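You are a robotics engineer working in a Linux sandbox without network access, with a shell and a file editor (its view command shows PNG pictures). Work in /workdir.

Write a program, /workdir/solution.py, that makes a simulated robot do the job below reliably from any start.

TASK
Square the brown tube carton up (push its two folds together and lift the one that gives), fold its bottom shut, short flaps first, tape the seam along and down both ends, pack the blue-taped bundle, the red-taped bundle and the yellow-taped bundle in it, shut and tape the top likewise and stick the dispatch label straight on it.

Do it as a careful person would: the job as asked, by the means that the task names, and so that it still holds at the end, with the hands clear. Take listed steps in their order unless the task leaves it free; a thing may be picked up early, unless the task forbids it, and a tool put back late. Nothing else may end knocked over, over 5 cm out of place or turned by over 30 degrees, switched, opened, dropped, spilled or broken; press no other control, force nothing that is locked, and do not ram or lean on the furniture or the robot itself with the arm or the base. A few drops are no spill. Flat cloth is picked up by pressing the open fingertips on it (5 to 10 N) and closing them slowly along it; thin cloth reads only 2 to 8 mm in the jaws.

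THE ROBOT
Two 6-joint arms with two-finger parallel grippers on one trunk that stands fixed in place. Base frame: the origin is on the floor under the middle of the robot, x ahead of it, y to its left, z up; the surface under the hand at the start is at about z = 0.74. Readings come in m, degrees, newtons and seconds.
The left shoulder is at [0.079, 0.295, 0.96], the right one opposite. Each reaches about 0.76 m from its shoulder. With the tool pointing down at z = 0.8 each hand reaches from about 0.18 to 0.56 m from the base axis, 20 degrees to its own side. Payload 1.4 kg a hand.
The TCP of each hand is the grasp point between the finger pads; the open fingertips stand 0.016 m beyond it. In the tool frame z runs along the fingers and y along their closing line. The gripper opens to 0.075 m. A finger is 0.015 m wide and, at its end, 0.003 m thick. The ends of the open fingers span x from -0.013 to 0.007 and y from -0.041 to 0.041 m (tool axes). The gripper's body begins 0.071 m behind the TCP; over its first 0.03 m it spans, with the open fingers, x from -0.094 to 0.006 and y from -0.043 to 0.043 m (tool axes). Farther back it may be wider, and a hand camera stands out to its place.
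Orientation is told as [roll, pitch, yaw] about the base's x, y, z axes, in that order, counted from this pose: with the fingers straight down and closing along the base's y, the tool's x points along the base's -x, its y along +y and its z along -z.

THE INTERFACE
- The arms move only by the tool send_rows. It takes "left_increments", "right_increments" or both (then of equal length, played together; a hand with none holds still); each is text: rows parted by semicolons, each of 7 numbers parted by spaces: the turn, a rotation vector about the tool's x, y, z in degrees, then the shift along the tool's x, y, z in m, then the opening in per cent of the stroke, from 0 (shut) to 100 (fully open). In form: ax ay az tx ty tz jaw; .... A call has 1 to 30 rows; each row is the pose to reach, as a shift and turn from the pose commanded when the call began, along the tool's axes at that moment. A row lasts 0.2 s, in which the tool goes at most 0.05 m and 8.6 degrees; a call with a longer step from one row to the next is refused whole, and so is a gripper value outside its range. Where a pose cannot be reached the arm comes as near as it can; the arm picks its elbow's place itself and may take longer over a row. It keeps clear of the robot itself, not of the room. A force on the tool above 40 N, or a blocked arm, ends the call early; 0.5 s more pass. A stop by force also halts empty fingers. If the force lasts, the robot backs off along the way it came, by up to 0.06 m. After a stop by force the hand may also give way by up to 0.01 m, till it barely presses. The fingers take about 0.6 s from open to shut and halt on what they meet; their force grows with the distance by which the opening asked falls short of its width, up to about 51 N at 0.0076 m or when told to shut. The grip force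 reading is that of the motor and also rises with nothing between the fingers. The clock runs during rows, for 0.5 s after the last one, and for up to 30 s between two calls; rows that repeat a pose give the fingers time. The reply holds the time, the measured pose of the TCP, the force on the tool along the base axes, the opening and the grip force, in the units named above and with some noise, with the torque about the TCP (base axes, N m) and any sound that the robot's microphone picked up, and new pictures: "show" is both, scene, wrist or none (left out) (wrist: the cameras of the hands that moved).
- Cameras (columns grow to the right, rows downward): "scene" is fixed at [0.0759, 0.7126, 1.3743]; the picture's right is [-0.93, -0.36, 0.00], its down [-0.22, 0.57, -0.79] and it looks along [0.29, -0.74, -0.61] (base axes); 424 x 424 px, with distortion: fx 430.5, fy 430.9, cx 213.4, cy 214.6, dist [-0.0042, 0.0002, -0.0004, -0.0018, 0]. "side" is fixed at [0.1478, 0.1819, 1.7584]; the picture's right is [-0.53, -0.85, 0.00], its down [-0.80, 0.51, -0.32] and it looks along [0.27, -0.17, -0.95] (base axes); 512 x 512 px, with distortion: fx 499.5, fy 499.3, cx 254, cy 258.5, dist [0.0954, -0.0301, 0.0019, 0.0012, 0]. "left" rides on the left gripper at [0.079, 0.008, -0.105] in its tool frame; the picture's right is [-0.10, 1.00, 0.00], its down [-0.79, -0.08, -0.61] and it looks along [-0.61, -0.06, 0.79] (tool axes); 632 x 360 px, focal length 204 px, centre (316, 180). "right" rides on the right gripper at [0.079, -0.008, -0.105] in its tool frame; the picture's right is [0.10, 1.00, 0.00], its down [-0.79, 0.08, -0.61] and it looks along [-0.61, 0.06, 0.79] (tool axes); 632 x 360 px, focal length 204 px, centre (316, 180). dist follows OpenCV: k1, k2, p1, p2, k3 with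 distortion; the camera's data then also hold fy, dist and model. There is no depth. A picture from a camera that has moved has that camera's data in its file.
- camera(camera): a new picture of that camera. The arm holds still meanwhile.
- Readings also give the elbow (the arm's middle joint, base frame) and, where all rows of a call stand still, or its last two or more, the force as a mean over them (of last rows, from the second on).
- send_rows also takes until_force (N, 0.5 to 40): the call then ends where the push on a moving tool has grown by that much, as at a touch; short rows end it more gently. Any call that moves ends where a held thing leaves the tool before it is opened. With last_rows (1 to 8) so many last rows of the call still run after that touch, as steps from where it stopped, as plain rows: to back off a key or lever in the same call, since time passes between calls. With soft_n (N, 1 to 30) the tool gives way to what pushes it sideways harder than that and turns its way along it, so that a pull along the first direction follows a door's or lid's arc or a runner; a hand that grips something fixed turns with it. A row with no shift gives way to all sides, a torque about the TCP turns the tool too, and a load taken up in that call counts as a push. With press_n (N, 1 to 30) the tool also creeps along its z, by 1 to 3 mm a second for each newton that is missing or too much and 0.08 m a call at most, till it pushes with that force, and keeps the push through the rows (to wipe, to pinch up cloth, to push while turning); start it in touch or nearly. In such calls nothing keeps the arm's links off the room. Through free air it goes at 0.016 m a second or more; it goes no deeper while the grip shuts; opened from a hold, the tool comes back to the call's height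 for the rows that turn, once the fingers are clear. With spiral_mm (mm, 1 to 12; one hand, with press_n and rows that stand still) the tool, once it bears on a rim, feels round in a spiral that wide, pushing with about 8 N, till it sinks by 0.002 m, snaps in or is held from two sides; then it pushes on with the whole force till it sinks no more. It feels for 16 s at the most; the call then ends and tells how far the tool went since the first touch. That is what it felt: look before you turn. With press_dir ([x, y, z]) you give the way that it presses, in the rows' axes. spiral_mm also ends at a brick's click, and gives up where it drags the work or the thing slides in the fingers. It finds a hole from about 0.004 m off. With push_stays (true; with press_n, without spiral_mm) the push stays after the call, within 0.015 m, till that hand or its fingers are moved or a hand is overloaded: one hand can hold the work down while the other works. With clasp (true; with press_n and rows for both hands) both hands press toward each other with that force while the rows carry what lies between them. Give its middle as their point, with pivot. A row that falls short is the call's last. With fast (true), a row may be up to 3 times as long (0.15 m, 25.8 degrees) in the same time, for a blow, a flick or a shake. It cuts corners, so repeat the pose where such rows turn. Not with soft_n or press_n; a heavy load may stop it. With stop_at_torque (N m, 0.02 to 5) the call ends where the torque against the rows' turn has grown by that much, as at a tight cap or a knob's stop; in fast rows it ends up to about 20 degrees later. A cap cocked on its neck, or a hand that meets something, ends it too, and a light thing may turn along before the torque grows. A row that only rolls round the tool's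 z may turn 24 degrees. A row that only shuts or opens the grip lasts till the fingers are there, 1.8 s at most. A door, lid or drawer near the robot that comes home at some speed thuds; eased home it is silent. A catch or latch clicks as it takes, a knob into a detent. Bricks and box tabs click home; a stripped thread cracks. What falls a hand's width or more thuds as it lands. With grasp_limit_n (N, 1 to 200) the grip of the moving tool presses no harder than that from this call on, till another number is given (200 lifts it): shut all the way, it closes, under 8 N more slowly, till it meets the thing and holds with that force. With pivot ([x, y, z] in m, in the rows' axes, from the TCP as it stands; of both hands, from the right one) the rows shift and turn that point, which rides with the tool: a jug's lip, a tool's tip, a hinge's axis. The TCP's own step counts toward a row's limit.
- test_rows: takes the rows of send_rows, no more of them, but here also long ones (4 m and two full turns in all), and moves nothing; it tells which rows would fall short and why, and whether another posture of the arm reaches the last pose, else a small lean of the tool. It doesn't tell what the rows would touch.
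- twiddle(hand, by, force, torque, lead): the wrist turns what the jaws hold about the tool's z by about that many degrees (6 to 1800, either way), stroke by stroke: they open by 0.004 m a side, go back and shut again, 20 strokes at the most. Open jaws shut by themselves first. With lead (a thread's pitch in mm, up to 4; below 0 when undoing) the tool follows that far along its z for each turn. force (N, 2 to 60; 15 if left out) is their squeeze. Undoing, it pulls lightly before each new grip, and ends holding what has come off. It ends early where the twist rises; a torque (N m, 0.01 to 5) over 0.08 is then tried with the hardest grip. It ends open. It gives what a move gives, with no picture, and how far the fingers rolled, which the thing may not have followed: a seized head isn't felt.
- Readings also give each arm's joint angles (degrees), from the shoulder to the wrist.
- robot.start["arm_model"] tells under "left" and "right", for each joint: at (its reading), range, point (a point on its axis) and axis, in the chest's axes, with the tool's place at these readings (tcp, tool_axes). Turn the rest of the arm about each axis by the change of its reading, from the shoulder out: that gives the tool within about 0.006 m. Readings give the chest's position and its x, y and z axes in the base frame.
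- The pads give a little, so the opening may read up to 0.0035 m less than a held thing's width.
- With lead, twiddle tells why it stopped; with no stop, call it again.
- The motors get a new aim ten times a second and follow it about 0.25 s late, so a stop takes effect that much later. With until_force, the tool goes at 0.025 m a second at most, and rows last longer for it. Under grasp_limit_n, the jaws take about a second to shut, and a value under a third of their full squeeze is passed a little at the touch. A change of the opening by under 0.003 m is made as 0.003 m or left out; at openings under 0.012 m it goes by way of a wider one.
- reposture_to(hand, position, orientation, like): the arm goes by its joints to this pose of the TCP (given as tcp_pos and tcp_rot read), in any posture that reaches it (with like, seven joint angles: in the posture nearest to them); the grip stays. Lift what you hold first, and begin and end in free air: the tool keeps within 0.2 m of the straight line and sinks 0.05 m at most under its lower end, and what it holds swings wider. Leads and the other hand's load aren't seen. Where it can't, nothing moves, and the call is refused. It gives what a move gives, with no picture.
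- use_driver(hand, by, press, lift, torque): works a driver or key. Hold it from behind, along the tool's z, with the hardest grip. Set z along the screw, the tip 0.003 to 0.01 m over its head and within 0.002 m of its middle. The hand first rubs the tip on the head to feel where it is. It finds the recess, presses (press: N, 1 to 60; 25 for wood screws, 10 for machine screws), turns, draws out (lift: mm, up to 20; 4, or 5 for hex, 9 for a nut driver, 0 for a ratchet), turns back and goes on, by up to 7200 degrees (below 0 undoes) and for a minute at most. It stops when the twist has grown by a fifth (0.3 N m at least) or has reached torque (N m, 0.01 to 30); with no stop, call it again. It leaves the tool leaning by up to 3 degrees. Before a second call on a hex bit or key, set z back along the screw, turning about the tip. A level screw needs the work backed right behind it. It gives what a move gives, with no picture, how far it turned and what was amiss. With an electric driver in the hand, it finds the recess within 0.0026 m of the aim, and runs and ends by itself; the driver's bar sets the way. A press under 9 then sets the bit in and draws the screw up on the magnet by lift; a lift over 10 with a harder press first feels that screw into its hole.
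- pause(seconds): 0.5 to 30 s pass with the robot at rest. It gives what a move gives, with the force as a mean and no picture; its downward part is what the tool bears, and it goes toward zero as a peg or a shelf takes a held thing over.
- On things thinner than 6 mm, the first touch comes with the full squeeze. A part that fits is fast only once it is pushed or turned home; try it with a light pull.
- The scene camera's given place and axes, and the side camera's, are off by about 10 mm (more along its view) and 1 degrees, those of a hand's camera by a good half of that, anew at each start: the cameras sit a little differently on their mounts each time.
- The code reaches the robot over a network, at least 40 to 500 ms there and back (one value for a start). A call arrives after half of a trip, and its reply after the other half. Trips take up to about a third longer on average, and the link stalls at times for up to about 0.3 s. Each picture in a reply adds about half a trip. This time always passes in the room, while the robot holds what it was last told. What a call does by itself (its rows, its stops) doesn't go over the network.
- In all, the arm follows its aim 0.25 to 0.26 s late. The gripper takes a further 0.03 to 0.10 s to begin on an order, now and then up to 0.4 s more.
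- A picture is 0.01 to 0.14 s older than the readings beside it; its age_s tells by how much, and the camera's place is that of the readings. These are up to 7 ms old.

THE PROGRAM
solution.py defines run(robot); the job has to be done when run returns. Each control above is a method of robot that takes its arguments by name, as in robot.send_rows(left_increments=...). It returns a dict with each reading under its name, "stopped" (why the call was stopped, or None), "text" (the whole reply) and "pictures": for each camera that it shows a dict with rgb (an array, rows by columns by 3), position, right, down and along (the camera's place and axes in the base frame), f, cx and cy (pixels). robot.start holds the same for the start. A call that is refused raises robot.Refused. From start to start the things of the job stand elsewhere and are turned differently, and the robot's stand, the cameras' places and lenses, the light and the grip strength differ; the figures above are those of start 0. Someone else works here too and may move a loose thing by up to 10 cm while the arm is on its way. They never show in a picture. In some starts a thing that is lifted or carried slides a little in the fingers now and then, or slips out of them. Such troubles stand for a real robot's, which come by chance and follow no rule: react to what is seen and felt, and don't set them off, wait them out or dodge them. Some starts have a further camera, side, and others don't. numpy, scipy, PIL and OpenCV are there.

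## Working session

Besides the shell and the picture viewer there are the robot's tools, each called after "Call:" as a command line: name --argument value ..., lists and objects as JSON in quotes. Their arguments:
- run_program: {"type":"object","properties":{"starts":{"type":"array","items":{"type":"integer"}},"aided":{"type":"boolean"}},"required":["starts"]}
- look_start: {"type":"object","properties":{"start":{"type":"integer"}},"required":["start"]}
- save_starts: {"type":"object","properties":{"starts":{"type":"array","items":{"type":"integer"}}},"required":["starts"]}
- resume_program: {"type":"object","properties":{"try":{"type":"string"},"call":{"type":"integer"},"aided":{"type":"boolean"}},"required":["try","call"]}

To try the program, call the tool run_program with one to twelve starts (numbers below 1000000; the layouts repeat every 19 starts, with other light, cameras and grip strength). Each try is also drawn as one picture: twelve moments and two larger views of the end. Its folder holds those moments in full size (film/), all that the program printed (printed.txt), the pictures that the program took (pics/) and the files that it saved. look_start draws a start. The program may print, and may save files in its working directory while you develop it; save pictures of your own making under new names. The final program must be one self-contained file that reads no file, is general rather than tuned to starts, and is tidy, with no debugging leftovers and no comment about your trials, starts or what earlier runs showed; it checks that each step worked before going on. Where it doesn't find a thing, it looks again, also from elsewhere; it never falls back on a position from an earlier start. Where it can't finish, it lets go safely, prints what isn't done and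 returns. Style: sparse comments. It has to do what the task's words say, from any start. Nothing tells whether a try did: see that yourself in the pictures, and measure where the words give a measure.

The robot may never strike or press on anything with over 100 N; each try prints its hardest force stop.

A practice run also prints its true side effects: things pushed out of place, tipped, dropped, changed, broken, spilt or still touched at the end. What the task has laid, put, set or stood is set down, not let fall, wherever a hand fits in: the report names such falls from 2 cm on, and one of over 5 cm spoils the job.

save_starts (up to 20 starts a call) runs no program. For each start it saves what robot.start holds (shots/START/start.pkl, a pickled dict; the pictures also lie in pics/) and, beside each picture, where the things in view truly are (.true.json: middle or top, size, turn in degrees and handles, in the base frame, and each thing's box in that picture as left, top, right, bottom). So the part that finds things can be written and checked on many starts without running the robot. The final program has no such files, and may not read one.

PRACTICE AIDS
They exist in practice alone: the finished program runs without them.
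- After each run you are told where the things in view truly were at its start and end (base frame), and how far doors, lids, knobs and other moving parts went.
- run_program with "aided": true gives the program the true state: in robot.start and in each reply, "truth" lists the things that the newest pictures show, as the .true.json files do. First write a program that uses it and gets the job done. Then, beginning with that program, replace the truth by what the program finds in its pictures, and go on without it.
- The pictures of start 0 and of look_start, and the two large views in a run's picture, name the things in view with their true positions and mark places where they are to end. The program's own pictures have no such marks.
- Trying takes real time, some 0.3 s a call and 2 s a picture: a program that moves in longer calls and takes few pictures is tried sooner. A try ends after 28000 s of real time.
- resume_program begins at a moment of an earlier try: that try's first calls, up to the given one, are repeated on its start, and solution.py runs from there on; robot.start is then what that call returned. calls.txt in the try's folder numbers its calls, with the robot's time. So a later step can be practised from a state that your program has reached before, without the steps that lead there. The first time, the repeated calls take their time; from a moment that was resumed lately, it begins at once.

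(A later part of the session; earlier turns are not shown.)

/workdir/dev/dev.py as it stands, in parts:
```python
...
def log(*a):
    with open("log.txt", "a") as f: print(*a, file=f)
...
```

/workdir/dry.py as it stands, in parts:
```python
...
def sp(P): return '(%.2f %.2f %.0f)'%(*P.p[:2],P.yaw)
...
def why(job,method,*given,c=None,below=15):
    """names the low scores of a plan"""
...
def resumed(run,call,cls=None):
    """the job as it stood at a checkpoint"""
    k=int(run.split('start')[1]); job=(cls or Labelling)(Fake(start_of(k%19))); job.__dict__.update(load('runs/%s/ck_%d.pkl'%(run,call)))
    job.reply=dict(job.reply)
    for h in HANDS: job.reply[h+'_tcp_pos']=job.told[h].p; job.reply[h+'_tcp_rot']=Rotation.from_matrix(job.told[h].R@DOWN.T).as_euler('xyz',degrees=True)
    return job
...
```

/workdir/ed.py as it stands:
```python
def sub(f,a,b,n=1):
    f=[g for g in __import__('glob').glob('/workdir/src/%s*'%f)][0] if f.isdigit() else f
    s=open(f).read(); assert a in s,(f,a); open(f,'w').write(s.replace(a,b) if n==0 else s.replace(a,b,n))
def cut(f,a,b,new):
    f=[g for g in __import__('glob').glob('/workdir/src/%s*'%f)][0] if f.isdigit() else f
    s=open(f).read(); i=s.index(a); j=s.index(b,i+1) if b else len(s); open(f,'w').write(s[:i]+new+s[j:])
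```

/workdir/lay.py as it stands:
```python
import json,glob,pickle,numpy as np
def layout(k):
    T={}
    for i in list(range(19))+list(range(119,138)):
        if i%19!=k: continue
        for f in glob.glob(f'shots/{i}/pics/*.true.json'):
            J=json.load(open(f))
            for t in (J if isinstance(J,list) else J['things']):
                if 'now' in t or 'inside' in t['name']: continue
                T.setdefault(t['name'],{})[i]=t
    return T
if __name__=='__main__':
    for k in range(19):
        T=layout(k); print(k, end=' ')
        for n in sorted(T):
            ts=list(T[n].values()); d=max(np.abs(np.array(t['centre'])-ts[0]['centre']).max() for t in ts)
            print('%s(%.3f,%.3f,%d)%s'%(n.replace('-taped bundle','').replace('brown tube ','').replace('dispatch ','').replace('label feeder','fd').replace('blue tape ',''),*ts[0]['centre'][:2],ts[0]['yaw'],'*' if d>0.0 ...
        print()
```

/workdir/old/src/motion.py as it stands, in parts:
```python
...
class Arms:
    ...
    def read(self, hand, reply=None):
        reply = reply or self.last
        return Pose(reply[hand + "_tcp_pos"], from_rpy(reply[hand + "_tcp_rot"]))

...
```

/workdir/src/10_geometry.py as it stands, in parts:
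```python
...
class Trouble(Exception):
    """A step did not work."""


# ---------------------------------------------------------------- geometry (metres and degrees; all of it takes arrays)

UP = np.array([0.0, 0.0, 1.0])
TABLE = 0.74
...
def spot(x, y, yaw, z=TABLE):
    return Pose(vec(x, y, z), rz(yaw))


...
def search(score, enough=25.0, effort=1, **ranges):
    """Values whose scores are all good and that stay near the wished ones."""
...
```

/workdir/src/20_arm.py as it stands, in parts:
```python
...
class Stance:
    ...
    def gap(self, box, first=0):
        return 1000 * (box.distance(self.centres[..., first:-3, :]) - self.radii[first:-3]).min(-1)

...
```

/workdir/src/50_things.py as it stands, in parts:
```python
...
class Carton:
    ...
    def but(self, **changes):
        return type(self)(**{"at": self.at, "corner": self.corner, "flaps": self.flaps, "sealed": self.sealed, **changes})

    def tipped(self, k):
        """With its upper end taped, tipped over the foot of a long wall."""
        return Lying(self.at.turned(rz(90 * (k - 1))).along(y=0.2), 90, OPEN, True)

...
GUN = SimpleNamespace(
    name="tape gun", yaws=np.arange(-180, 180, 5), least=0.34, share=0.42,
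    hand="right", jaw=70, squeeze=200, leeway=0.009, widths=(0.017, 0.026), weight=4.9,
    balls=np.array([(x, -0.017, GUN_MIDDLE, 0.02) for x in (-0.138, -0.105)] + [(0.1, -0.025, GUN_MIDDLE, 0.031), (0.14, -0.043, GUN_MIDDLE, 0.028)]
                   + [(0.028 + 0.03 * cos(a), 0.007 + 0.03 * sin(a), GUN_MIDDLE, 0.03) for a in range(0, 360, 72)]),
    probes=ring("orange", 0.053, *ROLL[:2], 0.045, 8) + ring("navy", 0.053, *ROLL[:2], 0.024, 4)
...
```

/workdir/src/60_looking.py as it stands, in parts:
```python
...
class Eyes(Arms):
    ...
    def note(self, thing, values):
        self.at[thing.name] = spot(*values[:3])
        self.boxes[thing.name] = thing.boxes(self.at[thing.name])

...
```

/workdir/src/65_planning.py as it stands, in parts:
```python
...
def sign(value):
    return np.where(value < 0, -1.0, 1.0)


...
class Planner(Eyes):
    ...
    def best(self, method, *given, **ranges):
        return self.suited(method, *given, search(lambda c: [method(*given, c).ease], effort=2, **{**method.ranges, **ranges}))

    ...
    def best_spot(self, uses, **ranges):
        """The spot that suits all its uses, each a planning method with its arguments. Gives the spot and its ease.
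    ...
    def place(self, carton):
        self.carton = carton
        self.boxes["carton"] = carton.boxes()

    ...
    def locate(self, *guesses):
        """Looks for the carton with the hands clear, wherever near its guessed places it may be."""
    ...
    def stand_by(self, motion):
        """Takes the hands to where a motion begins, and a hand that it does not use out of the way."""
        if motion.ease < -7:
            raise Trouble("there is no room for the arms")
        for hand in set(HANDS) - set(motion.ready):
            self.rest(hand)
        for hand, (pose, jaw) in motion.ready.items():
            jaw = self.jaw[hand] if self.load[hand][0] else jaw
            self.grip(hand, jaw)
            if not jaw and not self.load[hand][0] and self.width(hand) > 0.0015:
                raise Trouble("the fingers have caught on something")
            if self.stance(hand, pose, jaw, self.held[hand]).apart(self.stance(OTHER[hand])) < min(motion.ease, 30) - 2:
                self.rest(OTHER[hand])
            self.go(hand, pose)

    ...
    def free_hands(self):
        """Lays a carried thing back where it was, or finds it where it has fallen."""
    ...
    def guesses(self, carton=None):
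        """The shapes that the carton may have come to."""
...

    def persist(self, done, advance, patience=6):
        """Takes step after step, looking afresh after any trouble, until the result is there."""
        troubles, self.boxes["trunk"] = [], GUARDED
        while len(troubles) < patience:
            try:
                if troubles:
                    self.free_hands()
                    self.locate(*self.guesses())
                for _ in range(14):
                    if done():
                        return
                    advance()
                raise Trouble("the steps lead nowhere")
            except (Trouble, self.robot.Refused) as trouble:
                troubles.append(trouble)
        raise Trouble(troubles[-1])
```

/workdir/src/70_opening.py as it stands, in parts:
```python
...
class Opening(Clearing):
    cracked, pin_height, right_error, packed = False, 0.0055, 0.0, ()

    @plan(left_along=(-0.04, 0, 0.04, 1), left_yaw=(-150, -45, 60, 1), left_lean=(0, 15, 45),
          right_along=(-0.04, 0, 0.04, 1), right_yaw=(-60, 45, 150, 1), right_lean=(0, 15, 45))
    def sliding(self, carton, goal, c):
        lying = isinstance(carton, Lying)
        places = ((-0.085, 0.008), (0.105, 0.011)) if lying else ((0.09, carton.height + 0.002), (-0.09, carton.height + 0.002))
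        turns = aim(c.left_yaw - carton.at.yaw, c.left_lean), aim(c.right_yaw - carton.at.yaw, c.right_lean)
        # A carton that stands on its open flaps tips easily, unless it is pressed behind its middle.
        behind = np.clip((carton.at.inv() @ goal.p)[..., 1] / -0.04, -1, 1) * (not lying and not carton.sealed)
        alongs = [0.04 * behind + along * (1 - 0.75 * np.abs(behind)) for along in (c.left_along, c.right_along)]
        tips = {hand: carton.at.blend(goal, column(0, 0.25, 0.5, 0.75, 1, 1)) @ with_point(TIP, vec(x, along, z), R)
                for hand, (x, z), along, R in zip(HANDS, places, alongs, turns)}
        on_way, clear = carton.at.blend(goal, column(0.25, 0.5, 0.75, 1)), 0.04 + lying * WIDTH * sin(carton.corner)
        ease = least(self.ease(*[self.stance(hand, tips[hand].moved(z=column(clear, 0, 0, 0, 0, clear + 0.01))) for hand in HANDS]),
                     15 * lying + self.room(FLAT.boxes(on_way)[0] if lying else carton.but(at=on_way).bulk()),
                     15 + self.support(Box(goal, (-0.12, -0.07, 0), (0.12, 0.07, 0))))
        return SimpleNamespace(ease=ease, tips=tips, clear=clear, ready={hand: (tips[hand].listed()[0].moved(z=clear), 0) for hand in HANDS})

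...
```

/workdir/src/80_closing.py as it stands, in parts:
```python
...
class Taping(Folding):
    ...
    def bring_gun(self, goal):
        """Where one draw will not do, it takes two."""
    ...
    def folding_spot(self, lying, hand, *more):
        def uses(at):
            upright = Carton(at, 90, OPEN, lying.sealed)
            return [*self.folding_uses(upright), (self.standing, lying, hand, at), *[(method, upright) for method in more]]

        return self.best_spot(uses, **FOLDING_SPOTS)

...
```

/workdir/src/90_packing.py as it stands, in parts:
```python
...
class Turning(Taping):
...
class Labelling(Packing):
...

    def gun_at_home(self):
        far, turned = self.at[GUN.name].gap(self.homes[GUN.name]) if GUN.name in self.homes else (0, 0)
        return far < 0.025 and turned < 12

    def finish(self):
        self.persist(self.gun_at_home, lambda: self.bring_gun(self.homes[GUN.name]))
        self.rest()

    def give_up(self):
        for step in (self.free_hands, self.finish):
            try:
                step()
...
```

```bash
cd /workdir; tail -95 src/80_closing.py; sed -n '/def raise_up/,$p' src/70_opening.py; ls -d runs/*_start{3,22,41,60,79,98,117,136,155,174,193} 2>/dev/null | while read d; do echo "$d $(ls $d | grep -c ck_)"; done | tail -20
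```

```text
        down += self.draw(m, ROUND_THE_EDGE[1:2], 0.03)
        if END - 0.022 < self.roller(m)[0] < END - 0.01:
            m = self.follow(m, 0, END - 0.01)
        down += self.draw(m, ROUND_THE_EDGE[2:], 0.03)
        tail, low = self.draw(m, DOWN_THE_END, 0.02), self.roller(m)[2] < -0.028
        cut = any("snap" in self.draw(m, [step]) for step in CUTTING)
        self.draw(m, [(END, LOWEST, 52, 0, 0), (END + 0.035, LOWEST + 0.01, 57, 0, 0)])
        return low and cut and (down + tail).count("rip") >= 2 and "snap" not in down

    def lay_tape(self):
        m, hold = self.prepare(self.taping), 14 if self.carton.sealed else 20
        self.check_grip(GUN)
        m = self.suited(self.taping, self.carton, m.c)
        fan = FANNING[self.strips % len(FANNING)]
        self.off_seam, self.trim, self.stops = OFF_SEAM + fan, np.zeros(2), 0
        for z, down, jaw in GATHERING if min(self.carton.flaps[1::2]) < 78 else [(0.012, 0, 35), (0.003, 5, 35)]:
            self.straddle(self.move, 0.05, jaw={"left": jaw}, left=pushing("left", m.astride(z), -down * UP))
        self.bear_down("left", hold, self.pressed(m, ONTO_THE_END), toward(self.carton.at, -BRACE))
        if (self.carton.frame.inv() @ self.tool("left") @ TIP)[2] > 0.011:
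            raise Trouble("the long flaps are not down")
        foot, up = self.start_strip(m), self.draw(m, UP_THE_END, 0.02)
        m = self.follow(m, 0, -END)
        top = self.draw(m, ABOVE_THE_TOP[:1])
        m = self.follow(m, 0, -END)
        self.straddle(self.bear_down, "left", 12, self.pressed(m, ABOVE_THE_TOP + ONTO_THE_TOP))
        top += self.draw(m, ABOVE_THE_TOP[1:])
        self.trim -= DRIFT
        top += self.draw(m, ONTO_THE_TOP)
        self.straddle(self.move, 0.1, left=[m.astride(0.01), m.astride(0.035).along(z=-0.012)])
        self.straddle(self.move, 0.15, jaw={"left": 0}, left=m.aside(0.04, 0.085))
        self.place(self.carton.but(flaps=SHUT))
        if not self.carton.sealed:
            self.inspect(["left"])
        self.off_seam += fan
        top += self.draw(self.suited(self.taping, self.carton, m.c), ONTO_THE_TOP[-1:] + ALONG_THE_TOP)
        m = self.follow(m, 2, TOP)
        self.straddle(self.move, 0.1, left=[m.aside(0.025), m.aside(0.008), pushing("left", m.aside(0.002), -4 * UP)])
        self.straddle(self.bear_down, "left", hold, self.pressed(m, OVER_THE_EDGE + LAST_END), toward(self.carton.at, BRACE))
        top += self.draw(m, OVER_THE_EDGE)
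        ended = self.end_strip(m, hold)
        self.move(0.2, left=[m.aside(0.005), m.aside(0.05)])
        self.place(self.carton.but(at=spot(*self.carton.at.p[:2], self.carton.at.yaw)))
        self.strip_whole = ended and (foot + up).count("rip") >= 2 and top.count("rip") >= 8 and "snap" not in up + top
        self.rest("left")
        self.lay(GUN, self.at[GUN.name])
        self.review(["left"], *self.guesses())
        if not self.taped():
            self.firmness, self.strips = min(1.3, self.firmness + 0.1), self.strips + 1
            raise Trouble("the tape does not run along the seam and down both ends")

    def taped(self):
        return self.strip_whole and min(self.carton.flaps) > 78

    def shut(self):
        left, near, right, far = self.carton.flaps
        if min(left, right) < 70:
            k = 2 if right < 25 else 0 if left < 25 else None
            leaning = [n for n, allowed in self.leaning.items() if self.carton.flaps[n] > allowed]
            if k is not None and leaning and max(near, far) < 25:
                hand = max(HANDS, key=lambda hand: self.best(self.spreading, self.carton, leaning[0], hand).ease)
                if self.stands_well(lambda carton: [(self.spreading, carton, leaning[0], hand)], 0, **FOLDING_SPOTS):
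                    self.spread(leaning[0], hand)
            elif k is not None and far < 15:
                if self.stands_well(lambda carton: [(self.creasing, carton, k)], 0, **FOLDING_SPOTS):
                    self.crease(k)
            elif self.stands_well(lambda carton: [(self.trapping, carton)], 2, **FOLDING_SPOTS):
                self.trap()
        elif min(near, far) < 15:
            k = 1 if near < far else 3
            hand = max(HANDS, key=lambda hand: self.best(self.rolling, self.carton, k, hand).ease)
            if self.stands_well(lambda carton: [(self.rolling, carton, k, hand)], 2, **FOLDING_SPOTS):
                self.roll_in(k, hand)
        elif self.stands_well(lambda carton: [(self.cramped_taping if self.cramped else self.taping, carton), (self.flattening, carton)], 5, **TAPING_SPOTS):
            self.flatten() if sin(near) + sin(far) < 1.38 else self.tape()

    def folding_spot(self, lying, hand, *more):
        def uses(at):
            upright = Carton(at, 90, OPEN, lying.sealed)
            return [*self.folding_uses(upright), (self.standing, lying, hand, at), *[(method, upright) for method in more]]

        return self.best_spot(uses, **FOLDING_SPOTS)

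    def raise_up(self, *more):
        if self.carton.corner < 68:
            return self.open_up()
        hand = "right" if self.best(self.grasping, self.carton, "right").ease > 5 else max(HANDS, key=lambda hand: self.best(self.grasping, self.carton, hand).ease)
        self.stand(hand, self.folding_spot(self.carton, hand, *more)[0])

    def stand_up(self):
        self.persist(lambda: not isinstance(self.carton, Lying), self.raise_up)

    def close(self):
        self.strips, self.strip_whole, self.cramped, self.firmness = 0, False, False, 1.1 if self.carton.sealed else 1.0
        self.leaning = dict.fromkeys((1, 3), 6.5 if self.carton.sealed else 3.4)
        self.persist(self.taped, self.shut, 8)
runs/088_start3 0
runs/092_start3 0
runs/093_start3 15
runs/123_start3 28
runs/135_start22 23
runs/136_start22 38
runs/141_start41 38
runs/142_start60 40
runs/145_start79 39
runs/146_start98 62
runs/147_start98 2
runs/148_start98 2
runs/150_start98 2
runs/153_start117 0
runs/159_start193 37
runs/165_start136 0
```

```bash
cd /workdir; sed -n '/def take_gun/,/@plan/p' src/80_closing.py; sed -n '/    def tape(self)/,/def start_strip/p' src/80_closing.py; for r in 159_start193 146_start98 145_start79 142_start60 141_start41; do echo == $r; sed -n '/== job.turn_over/,/== pack/p' runs/$r/log.txt | grep -v -E "^ *[0-9]+     " | cut -c1-140 | head -12; grep -E "TURN_GUN|tape gun (True|False)" runs/$r/log.txt | head -6 | cut -c1-120; done
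```

```text
    def take_gun(self):
        """Taping needs the hand the other way round on the handle than the gun's place allows, so it is turned first."""
        at, later = self.at[GUN.name], [self.best(self.taping, self.carton, lean=lean).ease for lean in GUN_LEANS]
        ease = self.best(self.wielding, at, later).ease
        if ease < min(6, max(later) - 4):
            goal, better = self.gun_spot(lambda goal: [(self.turning, at, goal), (self.wielding, goal, later)], 65)
            if better < 0:
                goal, better = self.gun_spot(lambda goal: [(self.turning, goal, goal), (self.wielding, goal, later)], 65)
            if max(ease, better) < 0 and not self.cramped:
                self.cramped = True
                raise Trouble("the carton leaves no room for the gun")
            if better > ease + 4:
                self.bring_gun(goal)
        self.lift(GUN, self.wielding, later)

    @plan(lean=(-12, 0, 12), astride_at=(0.05, 0.06, 0.085), astride_swing=(-25, 0, 25), astride_lean=(30, 40, 72),
    def tape(self):
        """The left hand holds the long flaps down, then the carton, while the right draws the gun up, along and down."""
        self.take_gun()
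        self.lay_tape()

    def start_strip(self, m):
== 159_start193
 417 == job.turn_over(job.packing)
 417   plan toppling -13 [swing=50 left_lean=50 camera=-0.367 right_lean=61.5] 0.3s
 417   plan grasping 56 [facing=-0.603 lean=11.7 along=0.00025 bend=15 slant=0.0027] 0.1s
 417   spot (0.465 0.100 178.6) 1 8.4s
 417 SLIDE (0.465 0.100 178.6)  t=724
 417   plan sliding 1 [left_along=-0.00693 left_yaw=-50.1 left_lean=17.1 right_along=0.04 right_yaw=31.7 right_lean=45] 0.6s
 424   inspect True C(0.437 0.121 170.8) c90 f[90 91 90 92] share [0.9] n 693 true(0.432 0.039 0.871 -8.0)
 431   inspect True C(0.448 0.107 175.2) c90 f[90 91 90 92] share [0.9] n 718 true(0.448 0.024 0.871 -4.0)
 431   plan toppling 6 [swing=50 left_lean=55.3 camera=-0.629 right_lean=64.8] 0.3s
 431   plan grasping 56 [facing=-1 lean=11.7 along=-0.000127 bend=15.1 slant=0.00758] 0.1s
 431 TOPPLE   t=751
 431   plan toppling 6 [swing=50 left_lean=55.3 camera=-0.629 right_lean=64.8] 0.3s
 302 TURN_GUN (0.568 -0.083 77.9)  t=534
 313   check tape gun False (0.768 -0.073 49.5) true(0.772 -0.074 0.769 50.0)
 317   check tape gun True (0.768 -0.073 49.5) true(0.772 -0.074 0.769 50.0)
 339   check tape gun False (0.569 -0.080 76.5) true(0.575 -0.085 0.769 78.0)
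 344   check tape gun True (0.569 -0.087 77.0) true(0.575 -0.085 0.769 78.0)
 414   check tape gun True (0.567 -0.088 76.4) true(0.574 -0.087 0.769 77.0)
== 146_start98
 370 TURN_GUN (0.616 -0.136 67.5)  t=649
 376   check tape gun True (0.768 -0.073 51.4) true(0.772 -0.074 0.769 50.0)
 392   check tape gun True (0.623 -0.131 67.1) true(0.628 -0.132 0.769 66.0)
 396   check tape gun True (0.622 -0.134 66.2) true(0.628 -0.132 0.769 66.0)
 466   check tape gun True (0.620 -0.134 66.9) true(0.626 -0.133 0.769 67.0)
 760   check tape gun True (0.620 -0.136 66.7) true(0.626 -0.133 0.769 67.0)
== 145_start79
 308 TURN_GUN (0.596 -0.113 72.2)  t=546
 314   check tape gun True (0.761 -0.080 48.2) true(0.772 -0.074 0.769 50.0)
 331   check tape gun False (0.598 -0.108 70.8) true(0.603 -0.105 0.769 72.0)
 335   check tape gun True (0.601 -0.108 70.7) true(0.603 -0.105 0.769 72.0)
 418   check tape gun True (0.604 -0.109 69.8) true(0.606 -0.106 0.769 71.0)
 640   check tape gun True (0.604 -0.112 69.6) true(0.606 -0.106 0.769 71.0)
== 142_start60
 343 TURN_GUN (0.596 -0.103 72.9)  t=617
 349   check tape gun True (0.769 -0.071 51.8) true(0.772 -0.074 0.769 50.0)
 363   check tape gun True (0.600 -0.099 72.6) true(0.604 -0.103 0.769 72.0)
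 367   check tape gun True (0.599 -0.107 72.4) true(0.604 -0.103 0.769 72.0)
 438   check tape gun True (0.604 -0.106 72.0) true(0.610 -0.101 0.769 72.0)
 455   check tape gun True (0.605 -0.108 71.9) true(0.610 -0.101 0.769 72.0)
== 141_start41
 283 TURN_GUN (0.675 -0.126 32.3)  t=521
 289   check tape gun True (0.768 -0.073 51.1) true(0.772 -0.074 0.769 50.0)
 299 TURN_GUN (0.676 -0.120 35.4)  t=570
 304   check tape gun True (0.768 -0.073 51.3) true(0.772 -0.074 0.769 50.0)
 317   check tape gun True (0.673 -0.118 36.0) true(0.677 -0.119 0.769 35.0)
 317 TURN_GUN (0.642 -0.180 -39.5)  t=620
```

```bash
cd /workdir; cat > e1.py <<'E'
from ed import *
sub('10','''    """A step did not work."""
''','''    """A step did not work."""


class NoRoom(Trouble):
    """A step cannot be begun with things where they are."""
''')
sub('65','raise Trouble("there is no room for the arms")','raise NoRoom("there is no room for the arms")')
sub('65','''    def persist(self, done''','''    def recover(self, troubles):
        self.free_hands()
        self.locate(*self.guesses())

    def persist(self, done''')
sub('65','''                    self.free_hands()
                    self.locate(*self.guesses())
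                for _''','''                    self.recover(troubles)
                for _''')
cut('90','    def gun_at_home','    def finish','')
sub('80','''    def take_gun(self):''','''    def gun_at_home(self):
        far, turned = self.at[GUN.name].gap(self.homes[GUN.name]) if GUN.name in self.homes else (0, 0)
        return far < 0.025 and turned < 12

    def recover(self, troubles):
        """Where the arms keep finding no room, the gun is put back for the time being."""
        super().recover(troubles)
        if [type(trouble) for trouble in troubles[-2:]] == [NoRoom] * 2 and not self.gun_at_home():
            self.bring_gun(self.homes[GUN.name])

    def take_gun(self):''')
E
python3 e1.py; diff -r old/src_168 src | grep -c .; cat > t.py <<'E'
from dry import *
import sys
def probe(job,tag):
    carton=job.carton
    uses=lambda c:[(job.toppling,c),(job.grasping,c.tipped(3),"right")]
    ease=min(job.best(*u).ease for u in uses(carton))
    goal,better=job.best_spot(lambda at:[*uses(carton.but(at=at)),(job.sliding,carton,at)],x=(0.3,0.43,0.6),y=(-0.32,-0.13,0.1),yaw=(140,178,215))
    print(tag,'here %.0f'%ease,why(job,job.toppling,carton),'| spot',sp(goal),'%.0f'%better,why(job,job.toppling,carton.but(at=goal)),why(job,job.sliding,carton,goal),flush=True)
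job=resumed('159_start193',417); job.carriers={}
g=job.at[GUN.name]; print(sp(g),sp(job.carton.at),sp(job.homes[GUN.name]))
job.place(job.carton.but(at=spot(0.439,0.137,169)))
k=int(sys.argv[1])
if k==0: probe(job,'as 193')
if k==1: job.note(GUN,(0.55,-0.065,80)); probe(job,'nearer')
if k==2: h=job.homes[GUN.name]; job.note(GUN,(*h.p[:2],h.yaw)); probe(job,'home')
E
for k in 0 1 2; do ./py t.py $k & done; wait
```

```text
39
(0.57 -0.09 76) (0.44 0.12 171) (0.77 -0.07 49)
home here -35 toppling -35 1:L.23-leaflet0@4=-35 1:Rreach@2=-24 2:room-leaflet@0=13 | spot (0.46 0.10 176) -6 toppling 16  sliding -6 1:Rreach@5=-5 2:support@0=-3
(0.57 -0.09 76) (0.44 0.12 171) (0.77 -0.07 49)
nearer here -35 toppling -35 1:L.23-leaflet0@4=-35 1:Rreach@2=-24 2:room-tape@0=9 2:room-leaflet@0=13 | spot (0.45 0.10 -169) -18 toppling -4 2:room-tape@0=-3 1:Rreach@2=4 1:L.17-blue0@4=5 1:L.23-leaflet0@4=8 sliding -18 2:support@0=-17 1:Rreach@0=-14 1:apart@4=-6 2:room-tape@0=-1
(0.57 -0.09 76) (0.44 0.12 171) (0.77 -0.07 49)
as 193 here -35 toppling -35 1:L.23-leaflet0@4=-35 1:Rreach@2=-24 2:room-leaflet@0=13 | spot (0.46 0.10 176) -7 toppling 2 2:room-tape@0=3 1:L.23-leaflet0@4=9 1:Rreach@2=10 sliding -7 1:Rreach@0=-6 2:support@0=-3 2:room-tape@0=6 1:apart@4=11
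```

View /workdir/v/e168.png

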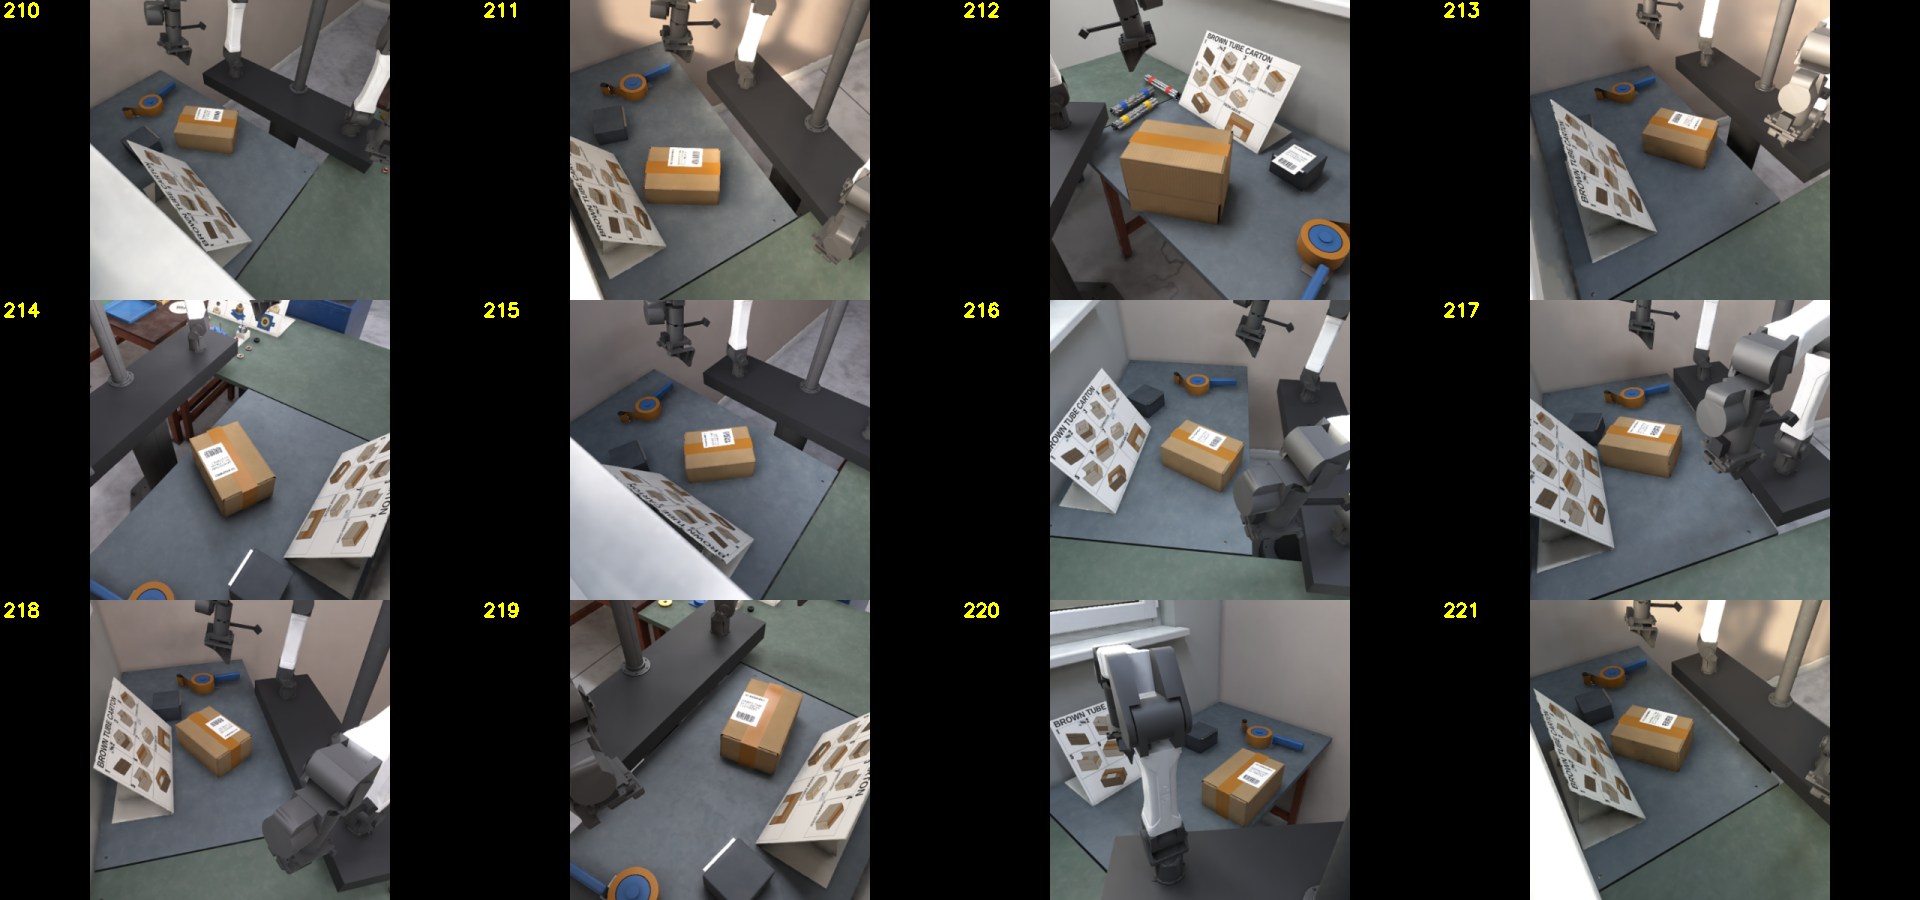

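```bash
cd /workdir; nproc; cat > e1.py <<'E'
from ed import *
sub('70','''          right_along=(-0.04, 0, 0.04, 1), right_yaw=(-60, 45, 150, 1), right_lean=(0, 15, 45))
''','''          right_along=(-0.04, 0, 0.04, 1), right_yaw=(-60, 45, 150, 1), right_lean=(0, 15, 45), left_end=(-0.4, 1, 1, 2))
''')
sub('70','''        places = ((-0.085, 0.008), (0.105, 0.011)) if lying else ((0.09, carton.height + 0.002), (-0.09, carton.height + 0.002))
''','''        places = ((-0.085, 0.008), (0.105, 0.011)) if lying else [(x * sign(c.left_end), carton.height + 0.002) for x in (0.09, -0.09)]
''')
E
cp -r src old/src_169a; python3 e1.py; cat > t.py <<'E'
from dry import *
import sys
def probe(job,tag,ymax,swap):
    carton=job.carton
    if not swap: Labelling.sliding.ranges['left_end']=1
    uses=lambda c:[(job.toppling,c),(job.grasping,c.tipped(3),"right")]
    goal,better=job.best_spot(lambda at:[*uses(carton.but(at=at)),(job.sliding,carton,at)],x=(0.3,0.43,0.6),y=(-0.32,-0.13,ymax),yaw=(140,178,215))
    print(tag,ymax,swap,'| spot',sp(goal),'%.0f'%better,why(job,job.toppling,carton.but(at=goal),below=8),why(job,job.sliding,carton,goal,below=8),'end %.1f'%job.best(job.sliding,carton,goal).c.left_end,flush=True)
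job=resumed('159_start193',417); job.carriers={}
job.place(job.carton.but(at=spot(0.439,0.137,169)))
k=int(sys.argv[1])
if k==1: job.note(GUN,(0.55,-0.065,80))
if k==2: h=job.homes[GUN.name]; job.note(GUN,(*h.p[:2],h.yaw))
probe(job,('as193','nearer','home')[k],float(sys.argv[2]),int(sys.argv[3]))
E
for v in "0.1 1" "0.2 0" "0.2 1"; do for k in 0 1 2; do ./py t.py $k $v & done; wait; done
```

```text
2
home 0.1 1 | spot (0.47 0.10 176) 8 toppling 7  sliding 8  end -0.0
nearer 0.1 1 | spot (0.46 0.10 -171) -8 toppling -8 2:room-tape@0=-7 1:Rreach@2=-5 1:L.23-leaflet0@4=3 1:L.17-blue0@4=8 sliding -7 2:support@0=-6 2:room-tape@0=-5 1:apart@0=3 end -0.0
as193 0.1 1 | spot (0.47 0.10 176) 3 toppling 3 2:room-tape@0=4 1:L.13-leaflet0@4=6 sliding 5 2:room-tape@0=7 end -0.0
nearer 0.2 0 | spot (0.40 0.18 177) 7 toppling 7 1:Rreach@2=8 sliding 19  end 1.0
home 0.2 0 | spot (0.39 0.18 176) 8 toppling 8  sliding 19  end 1.0
as193 0.2 0 | spot (0.40 0.18 176) 8 toppling 8  sliding 19  end 1.0
as193 0.2 1 | spot (0.41 0.17 177) 7 toppling 6 1:L.23-leaflet0@4=8 sliding 19  end 1.0
nearer 0.2 1 | spot (0.41 0.17 177) 8 toppling 7  sliding 19  end 1.0
home 0.2 1 | spot (0.40 0.18 176) 8 toppling 8  sliding 19  end 1.0
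```

```bash
cd /workdir; cp old/src_169a/70_opening.py src/70_opening.py; grep -n "_SPOTS = \|x=(0\." src/*.py | cut -c1-210; cat > t.py <<'E'
import glob,re
rows=[]
for f in glob.glob('runs/1[4-6]*_start*/log.txt'):
    run=f.split('/')[1]; k=int(run.split('start')[1])%19; L=open(f).read().split('\n'); stage=''
    for i,l in enumerate(L):
        if ' == ' in l: stage=l.split('== ')[1][:12]
        m=re.search(r'spot \((\S+) (\S+) (\S+)\) (-?\d+)',l)
        if m and int(m.group(4))<2:
            nxt=[x for x in L[i+1:i+4] if re.match(r' *\d+ [A-Z]',x)]
            prev=[x.split()[2] for x in L[max(0,i-3):i] if ' plan ' in x]
            rows.append((k,run,stage,m.groups(),nxt[0].split()[1] if nxt else '-',prev[-2:]))
for r in sorted(rows)[:70]: print(*r)
E
python3 t.py | cut -c1-150
```

```text
src/70_opening.py:28:                   x=(0.2, 0.42, 0.6, 2), y=(0.1, 0.7, 0.75, 2), yaw=(-180, 0, 180, 0))
src/70_opening.py:46:        c = search(score, effort=2, x=(0.22, x, 0.6, 2), y=(-0.35, y, 0.35, 2), yaw=(yaw - 180, yaw, yaw + 180, 2), facing=EITHER, lean=0)
src/70_opening.py:241:        if self.well_placed(uses, -6 if begun else 12, self.sliding, self.slide, x=(0.25, x, 0.6), y=(-0.25, y, 0.35), yaw=(yaw - 50, yaw, yaw + 50)):
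src/80_closing.py:5:FOLDING_SPOTS = dict(x=(0.28, 0.39, 0.58), y=(-0.2, 0.02, 0.25), yaw=(65, 97, 125))
src/80_closing.py:6:TAPING_SPOTS = dict(x=(0.28, 0.44, 0.62), y=(-0.32, -0.04, 0.25), yaw=(100, 145, 185))
src/80_closing.py:218:GUN_SPOTS = dict(x=(0.22, 0.75), y=(-0.65, 0.0), yaw=(-60, 150))
src/80_closing.py:329:    @plan(x=(0.3, 0.55, 0.75, 0), y=(-0.55, -0.25, 0.0, 0), yaw=(30, 65, 100, 0), **taping.ranges)
src/90_packing.py:38:        if self.well_placed(uses, 10, self.sliding, self.slide, x=(0.3, 0.43, 0.6), y=(-0.32, -0.13, 0.1), yaw=(140, 178, 215)):
src/90_packing.py:56:TABLE_SPOTS = dict(x=(0.28, 0.39, 0.58), y=(-0.3, 0.0, 0.25), yaw=(65, 95, 140))
src/90_packing.py:255:                                            x=(0.3, carton.at.p[0], 0.6), y=(-0.3, carton.at.p[1], 0.25), yaw=(100, carton.at.yaw % 360, 200))
0 141_start38 close ('0.412', '-0.051', '145.6', '-13') TAPE ['taping', 'flattening']
0 146_start95 square_up ('0.329', '0.118', '-92.5', '0') SLIDE ['cracking', 'grasping']
0 152_start114 close ('0.406', '-0.058', '144.3', '1') FLATTEN ['taping', 'flattening']
0 159_start133 close ('0.280', '0.108', '114.0', '-56') HAUL ['taping', 'flattening']
0 159_start133 close ('0.401', '-0.039', '145.5', '-1') HAUL ['taping', 'flattening']
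1 142_start58 stick ('0.371', '-0.088', '120.8', '-28') SLIDE ['labelling', 'labelling']
1 146_start96 stick ('0.358', '-0.106', '116.7', '-28') SLIDE ['labelling', 'labelling']
3 141_start41 close ('0.591', '-0.134', '69.6', '-12') - ['taping', 'wielding']
3 141_start41 close ('0.600', '-0.143', '68.1', '-8') - ['taping', 'wielding']
3 141_start41 close ('0.609', '-0.163', '-42.2', '-12') - ['taping', 'wielding']
3 141_start41 close ('0.623', '-0.171', '-40.8', '-7') - ['taping', 'wielding']
3 141_start41 close ('0.626', '-0.165', '-38.6', '-5') - ['taping', 'wielding']
3 141_start41 close ('0.628', '-0.176', '-40.7', '-7') - ['taping', 'wielding']
3 141_start41 close ('0.630', '-0.164', '61.4', '-7') - ['taping', 'wielding']
3 141_start41 close ('0.632', '-0.171', '59.6', '-13') - ['taping', 'wielding']
3 141_start41 close ('0.633', '-0.171', '-39.7', '-6') TURN_GUN ['taping', 'wielding']
3 141_start41 close ('0.634', '-0.169', '-38.3', '-5') TURN_GUN ['turning']
3 141_start41 close ('0.636', '-0.176', '-39.4', '-5') - ['taping', 'wielding']
3 141_start41 close ('0.636', '-0.181', '-40.9', '-5') - ['taping', 'wielding']
3 141_start41 close ('0.638', '-0.175', '-39.7', '-5') - ['taping', 'wielding']
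3 141_start41 close ('0.641', '-0.181', '-40.5', '-5') TURN_GUN ['taping', 'wielding']
3 141_start41 close ('0.642', '-0.178', '-39.3', '-7') FREE_HANDS ['taping', 'wielding']
3 141_start41 close ('0.642', '-0.180', '-39.5', '-5') TURN_GUN ['taping', 'wielding']
3 141_start41 close ('0.652', '-0.195', '-42.5', '-5') - ['taping', 'wielding']
3 142_start60 close ('0.413', '0.141', '172.8', '-13') TAPE ['cramped_taping', 'flattening']
3 142_start60 close ('0.628', '-0.156', '61.4', '-10') FREE_HANDS ['taping', 'wielding']
3 142_start60 close ('0.631', '-0.156', '60.5', '-11') FREE_HANDS ['taping', 'wielding']
3 142_start60 turn_over ('0.464', '0.097', '176.6', '-12') SLIDE ['toppling', 'grasping']
3 142_start60 turn_over ('0.466', '0.096', '176.7', '-12') SLIDE ['toppling', 'grasping']
3 142_start60 turn_over ('0.466', '0.096', '176.7', '-12') SLIDE ['toppling', 'grasping']
3 142_start60 turn_over ('0.466', '0.096', '176.8', '-12') SLIDE ['toppling', 'grasping']
3 142_start60 turn_over ('0.466', '0.097', '176.7', '-12') SLIDE ['toppling', 'grasping']
3 142_start60 turn_over ('0.468', '0.100', '175.1', '-12') SLIDE ['toppling', 'grasping']
3 145_start79 close ('0.636', '-0.180', '60.9', '-2') FREE_HANDS ['taping', 'wielding']
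3 145_start79 close ('0.636', '-0.181', '60.8', '-2') FREE_HANDS ['taping', 'wielding']
3 146_start98 close ('0.314', '0.168', '122.3', '-65') HAUL ['taping', 'flattening']
3 146_start98 close ('0.480', '-0.021', '138.0', '-6') HAUL ['taping', 'flattening']
3 146_start98 close ('0.484', '-0.024', '136.6', '-5') HAUL ['taping', 'flattening']
3 146_start98 turn_over ('0.466', '0.097', '177.4', '1') SLIDE ['toppling', 'grasping']
3 159_start193 close ('0.617', '-0.151', '64.9', '-0') FREE_HANDS ['taping', 'wielding']
3 159_start193 close ('0.618', '-0.150', '65.2', '-1') FREE_HANDS ['taping', 'wielding']
3 159_start193 job.turn_ove ('0.465', '0.100', '178.6', '1') SLIDE ['toppling', 'grasping']
7 146_start102 stick ('0.467', '-0.067', '146.7', '-89') SLIDE ['labelling', 'labelling']
9 145_start85 square_up ('0.347', '0.301', '-76.7', '-4') SLIDE ['cracking', 'grasping']
9 145_start85 square_up ('0.347', '0.302', '-76.0', '-3') CRACK ['cracking', 'grasping']
9 145_start85 square_up ('0.347', '0.303', '-75.7', '-2') CRACK ['cracking', 'grasping']
9 145_start85 square_up ('0.348', '0.301', '-76.0', '-2') SLIDE ['cracking', 'grasping']
9 145_start85 square_up ('0.349', '0.303', '-75.6', '-2') CRACK ['cracking', 'grasping']
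9 145_start85 square_up ('0.349', '0.305', '-74.7', '-0') SLIDE ['cracking', 'grasping']
9 145_start85 square_up ('0.349', '0.305', '-75.0', '-1') CRACK ['cracking', 'grasping']
9 145_start85 square_up ('0.350', '0.301', '-75.9', '-2') SLIDE ['cracking', 'grasping']
9 145_start85 square_up ('0.350', '0.301', '-77.4', '-3') CRACK ['cracking', 'grasping']
9 145_start85 square_up ('0.350', '0.303', '-75.4', '-1') SLIDE ['cracking', 'grasping']
9 145_start85 square_up ('0.350', '0.304', '-74.2', '-1') CRACK ['cracking', 'grasping']
9 145_start85 square_up ('0.350', '0.304', '-74.8', '-1') CRACK ['cracking', 'grasping']
9 145_start85 square_up ('0.351', '0.304', '-74.8', '-1') SLIDE ['cracking', 'grasping']
9 145_start85 square_up ('0.351', '0.304', '-75.0', '-1') SLIDE ['cracking', 'grasping']
9 145_start85 square_up ('0.351', '0.304', '-75.2', '-1') SLIDE ['cracking', 'grasping']
9 145_start85 square_up ('0.352', '0.298', '-75.8', '-3') SLIDE ['cracking', 'grasping']
9 145_start85 square_up ('0.353', '0.298', '-75.6', '-3') SLIDE ['cracking', 'grasping']
9 145_start85 square_up ('0.353', '0.298', '-76.1', '-3') SLIDE ['cracking', 'grasping']
9 145_start85 square_up ('0.353', '0.299', '-77.0', '-3') CRACK ['cracking', 'grasping']
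9 145_start85 square_up ('0.354', '0.297', '-75.7', '-3') CRACK ['cracking', 'grasping']
9 145_start85 square_up ('0.354', '0.297', '-77.1', '-4') CRACK ['cracking', 'grasping']
9 145_start85 square_up ('0.354', '0.298', '-76.7', '-3') CRACK ['cracking', 'grasping']
9 145_start85 square_up ('0.354', '0.299', '-77.2', '-3') SLIDE ['cracking', 'grasping']
9 145_start85 square_up ('0.354', '0.300', '-76.4', '-3') CRACK ['cracking', 'grasping']
9 145_start85 square_up ('0.354', '0.301', '-76.9', '-4') SLIDE ['cracking', 'grasping']
9 145_start85 square_up ('0.354', '0.302', '-76.4', '-4') CRACK ['cracking', 'grasping']
9 145_start85 square_up ('0.355', '0.232', '-76.6', '-3') SLIDE ['squaring']
```

```bash
cd /workdir; cat > e1.py <<'E'
from ed import *
sub('90','y=(-0.32, -0.13, 0.1), yaw=(140, 178, 215)','y=(-0.32, -0.13, 0.2), yaw=(140, 178, 215)')
E
python3 e1.py; cat > exp/noroom.py <<'E'

_lay_down = Turning.lay_down
def lay_down(self):
    if not self.gun_at_home():
        log("FORCED NO ROOM"); raise NoRoom("there is no room for the arms")
    return _lay_down(self)
Turning.lay_down = lay_down
_run = run
def run(robot):
    _run(robot)
    raise RuntimeError("experiment only")
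E
EXP=exp/noroom.py python3 go.py 'job.turn_over(job.packing)' 159_start193 417
cat > t.py <<'E'
from dry import *
import re,glob
def probe(run):
    L=open('runs/%s/log.txt'%run).read(); m=re.search(r'(\d+) == (job\.)?turn_over',L)
    if not m: return
    job=resumed(run,int(m.group(1))); carton=job.carton; out=[]
    uses=lambda c:[(job.toppling,c),(job.grasping,c.tipped(3),"right")]
    here=min(job.best(*u).ease for u in uses(carton))
    if here>=10: return print(run,int(run.split('start')[1])%19,'here %.0f'%here,flush=True)
    for ymax in (0.1,0.2):
        goal,better=job.best_spot(lambda at:[*uses(carton.but(at=at)),(job.sliding,carton,at)],x=(0.3,0.43,0.6),y=(-0.32,-0.13,ymax),yaw=(140,178,215))
        out.append('%s %.0f'%(sp(goal),better))
    if goal.p[1]>0.08:
        lying=carton.but(at=goal).tipped(3); job.place(lying); g,e=job.folding_spot(lying,'right',job.packing); out.append('stand %s %.0f'%(sp(g),e))
    print(run,int(run.split('start')[1])%19,'here %.0f'%here,*out,flush=True)
for run in ['159_start193','142_start60','145_start79']+sorted(r[5:] for r in glob.glob('runs/146_start*')+glob.glob('runs/152_start*')): probe(run)
E
nohup ./py t.py > lf0.txt 2>&1 &
```

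```text
(no output)
```

Call:
resume_program --try "159_start193" --call 417 --aided true

```text
start 193: the program crashed; ended at 890 s after 105 calls; force stops 0; side effects: none; picture: runs/169_start193/film.png
truly, at the start (base frame, m): brown tube carton middle [0.482, 0.205, 0.742], turned -42.0 degrees; blue-taped bundle middle [0.378, 0.347, 0.758], turned -43.0 degrees; brown tube carton inside top [0.452, 0.172, 0.823], turned -42.0 degrees; red-taped bundle middle [0.323, 0.437, 0.758], turned -38.0 degrees; yellow-taped bundle middle [0.235, 0.526, 0.758], turned -31.0 degrees; dispatch label middle [0.759, 0.217, 0.815], turned -45.0 degrees; brown tube carton left bottom flap middle [0.393, 0.168, 0.748], turned to 0.0 degrees (shut 90.0, open 0.0); brown tube carton front bottom flap middle [0.42, 0.138, 0.742], turned to 0.0 degrees (shut 90.0, open 0.0); brown tube carton left wall middle [0.452, 0.232, 0.748], turned to 2.0 degrees (shut 90.0, open 0.0); brown tube carton left top flap middle [0.511, 0.297, 0.748], turned to 0.0 degrees (shut 90.0, open 0.0); brown tube carton back bottom flap middle [0.538, 0.03, 0.751], turned to 0.0 degrees (shut 90.0, open 0.0); brown tube carton front top flap middle [0.543, 0.273, 0.742], turned to 0.0 degrees (shut 90.0, open 0.0); brown tube carton right bottom flap middle [0.571, 0.006, 0.745], turned to -0.0 degrees (shut 90.0, open 0.0); leaflet middle [0.601, 0.538, 0.873], turned -47.0 degrees; brown tube carton back wall middle [0.6, 0.097, 0.751], turned to 178.0 degrees (shut 90.0, open 0.0); brown tube carton right wall middle [0.63, 0.07, 0.745], turned to 2.0 degrees (shut 90.0, open 0.0)
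truly, at the end (base frame, m): brown tube carton middle [0.375, 0.109, 0.792], turned 102.0 degrees; blue-taped bundle middle [0.345, 0.58, 0.758], turned -12.0 degrees; red-taped bundle middle [0.326, 0.744, 0.758], turned 83.0 degrees; yellow-taped bundle middle [0.235, 0.526, 0.758], turned -31.0 degrees; dispatch label middle [0.759, 0.217, 0.815], turned -45.0 degrees; brown tube carton front top flap middle [0.376, 0.109, 0.884], turned to 1.3 degrees (shut 90.0, open 0.0); brown tube carton left top flap middle [0.479, 0.007, 0.88], turned to 1.0 degrees (shut 90.0, open 0.0); brown tube carton left wall middle [0.479, 0.006, 0.792], turned to 89.7 degrees (shut 90.0, open 0.0); brown tube carton back top flap middle [0.534, 0.142, 0.884], turned to 1.1 degrees (shut 90.0, open 0.0); brown tube carton left bottom flap middle [0.471, 0.046, 0.746], turned to 89.8 degrees (shut 90.0, open 0.0); brown tube carton front bottom flap middle [0.415, 0.117, 0.742], turned to 90.1 degrees (shut 90.0, open 0.0); brown tube carton right top flap middle [0.43, 0.245, 0.88], turned to -0.0 degrees (shut 90.0, open 0.0); brown tube carton back wall middle [0.535, 0.143, 0.792], turned to 90.3 degrees (shut 90.0, open 0.0); brown tube carton back bottom flap middle [0.495, 0.134, 0.742], turned to 90.1 degrees (shut 90.0, open 0.0); brown tube carton right wall middle [0.431, 0.245, 0.792], turned to 89.7 degrees (shut 90.0, open 0.0); brown tube carton right bottom flap middle [0.439, 0.205, 0.746], turned to 89.8 degrees (shut 90.0, open 0.0)
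truly, parts that move: brown tube carton left bottom flap turns from 90 (shut) to 0 (open) degrees: 0 at the start, -1.5 to 134.8 on the way, 89.8 at the end; brown tube carton front bottom flap turns from 90 (shut) to 0 (open) degrees: 0 at the start, -0.9 to 90.3 on the way, 90.1 at the end; brown tube carton left wall turns from 90 (shut) to 0 (open) degrees: 2 at the start, 2 to 120.7 on the way, 89.7 at the end; brown tube carton left top flap turns from 90 (shut) to 0 (open) degrees: 0 at the start, 0 to 2.2 on the way, 1 at the end; brown tube carton back bottom flap turns from 90 (shut) to 0 (open) degrees: 0 at the start, -6.6 to 90.3 on the way, 90.1 at the end; brown tube carton front top flap turns from 90 (shut) to 0 (open) degrees: 0 at the start, -4.7 to 7.3 on the way, 1.3 at the end; brown tube carton right bottom flap turns from 90 (shut) to 0 (open) degrees: -0 at the start, -1 to 106.1 on the way, 89.8 at the end; brown tube carton back wall turns from 90 (shut) to 0 (open) degrees: 178 at the start, 59.3 to 178 on the way, 90.3 at the end
Traceback (most recent call last):
  File "solution.py", line 2836, in run
    raise RuntimeError("experiment only")
RuntimeError: experiment only
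```

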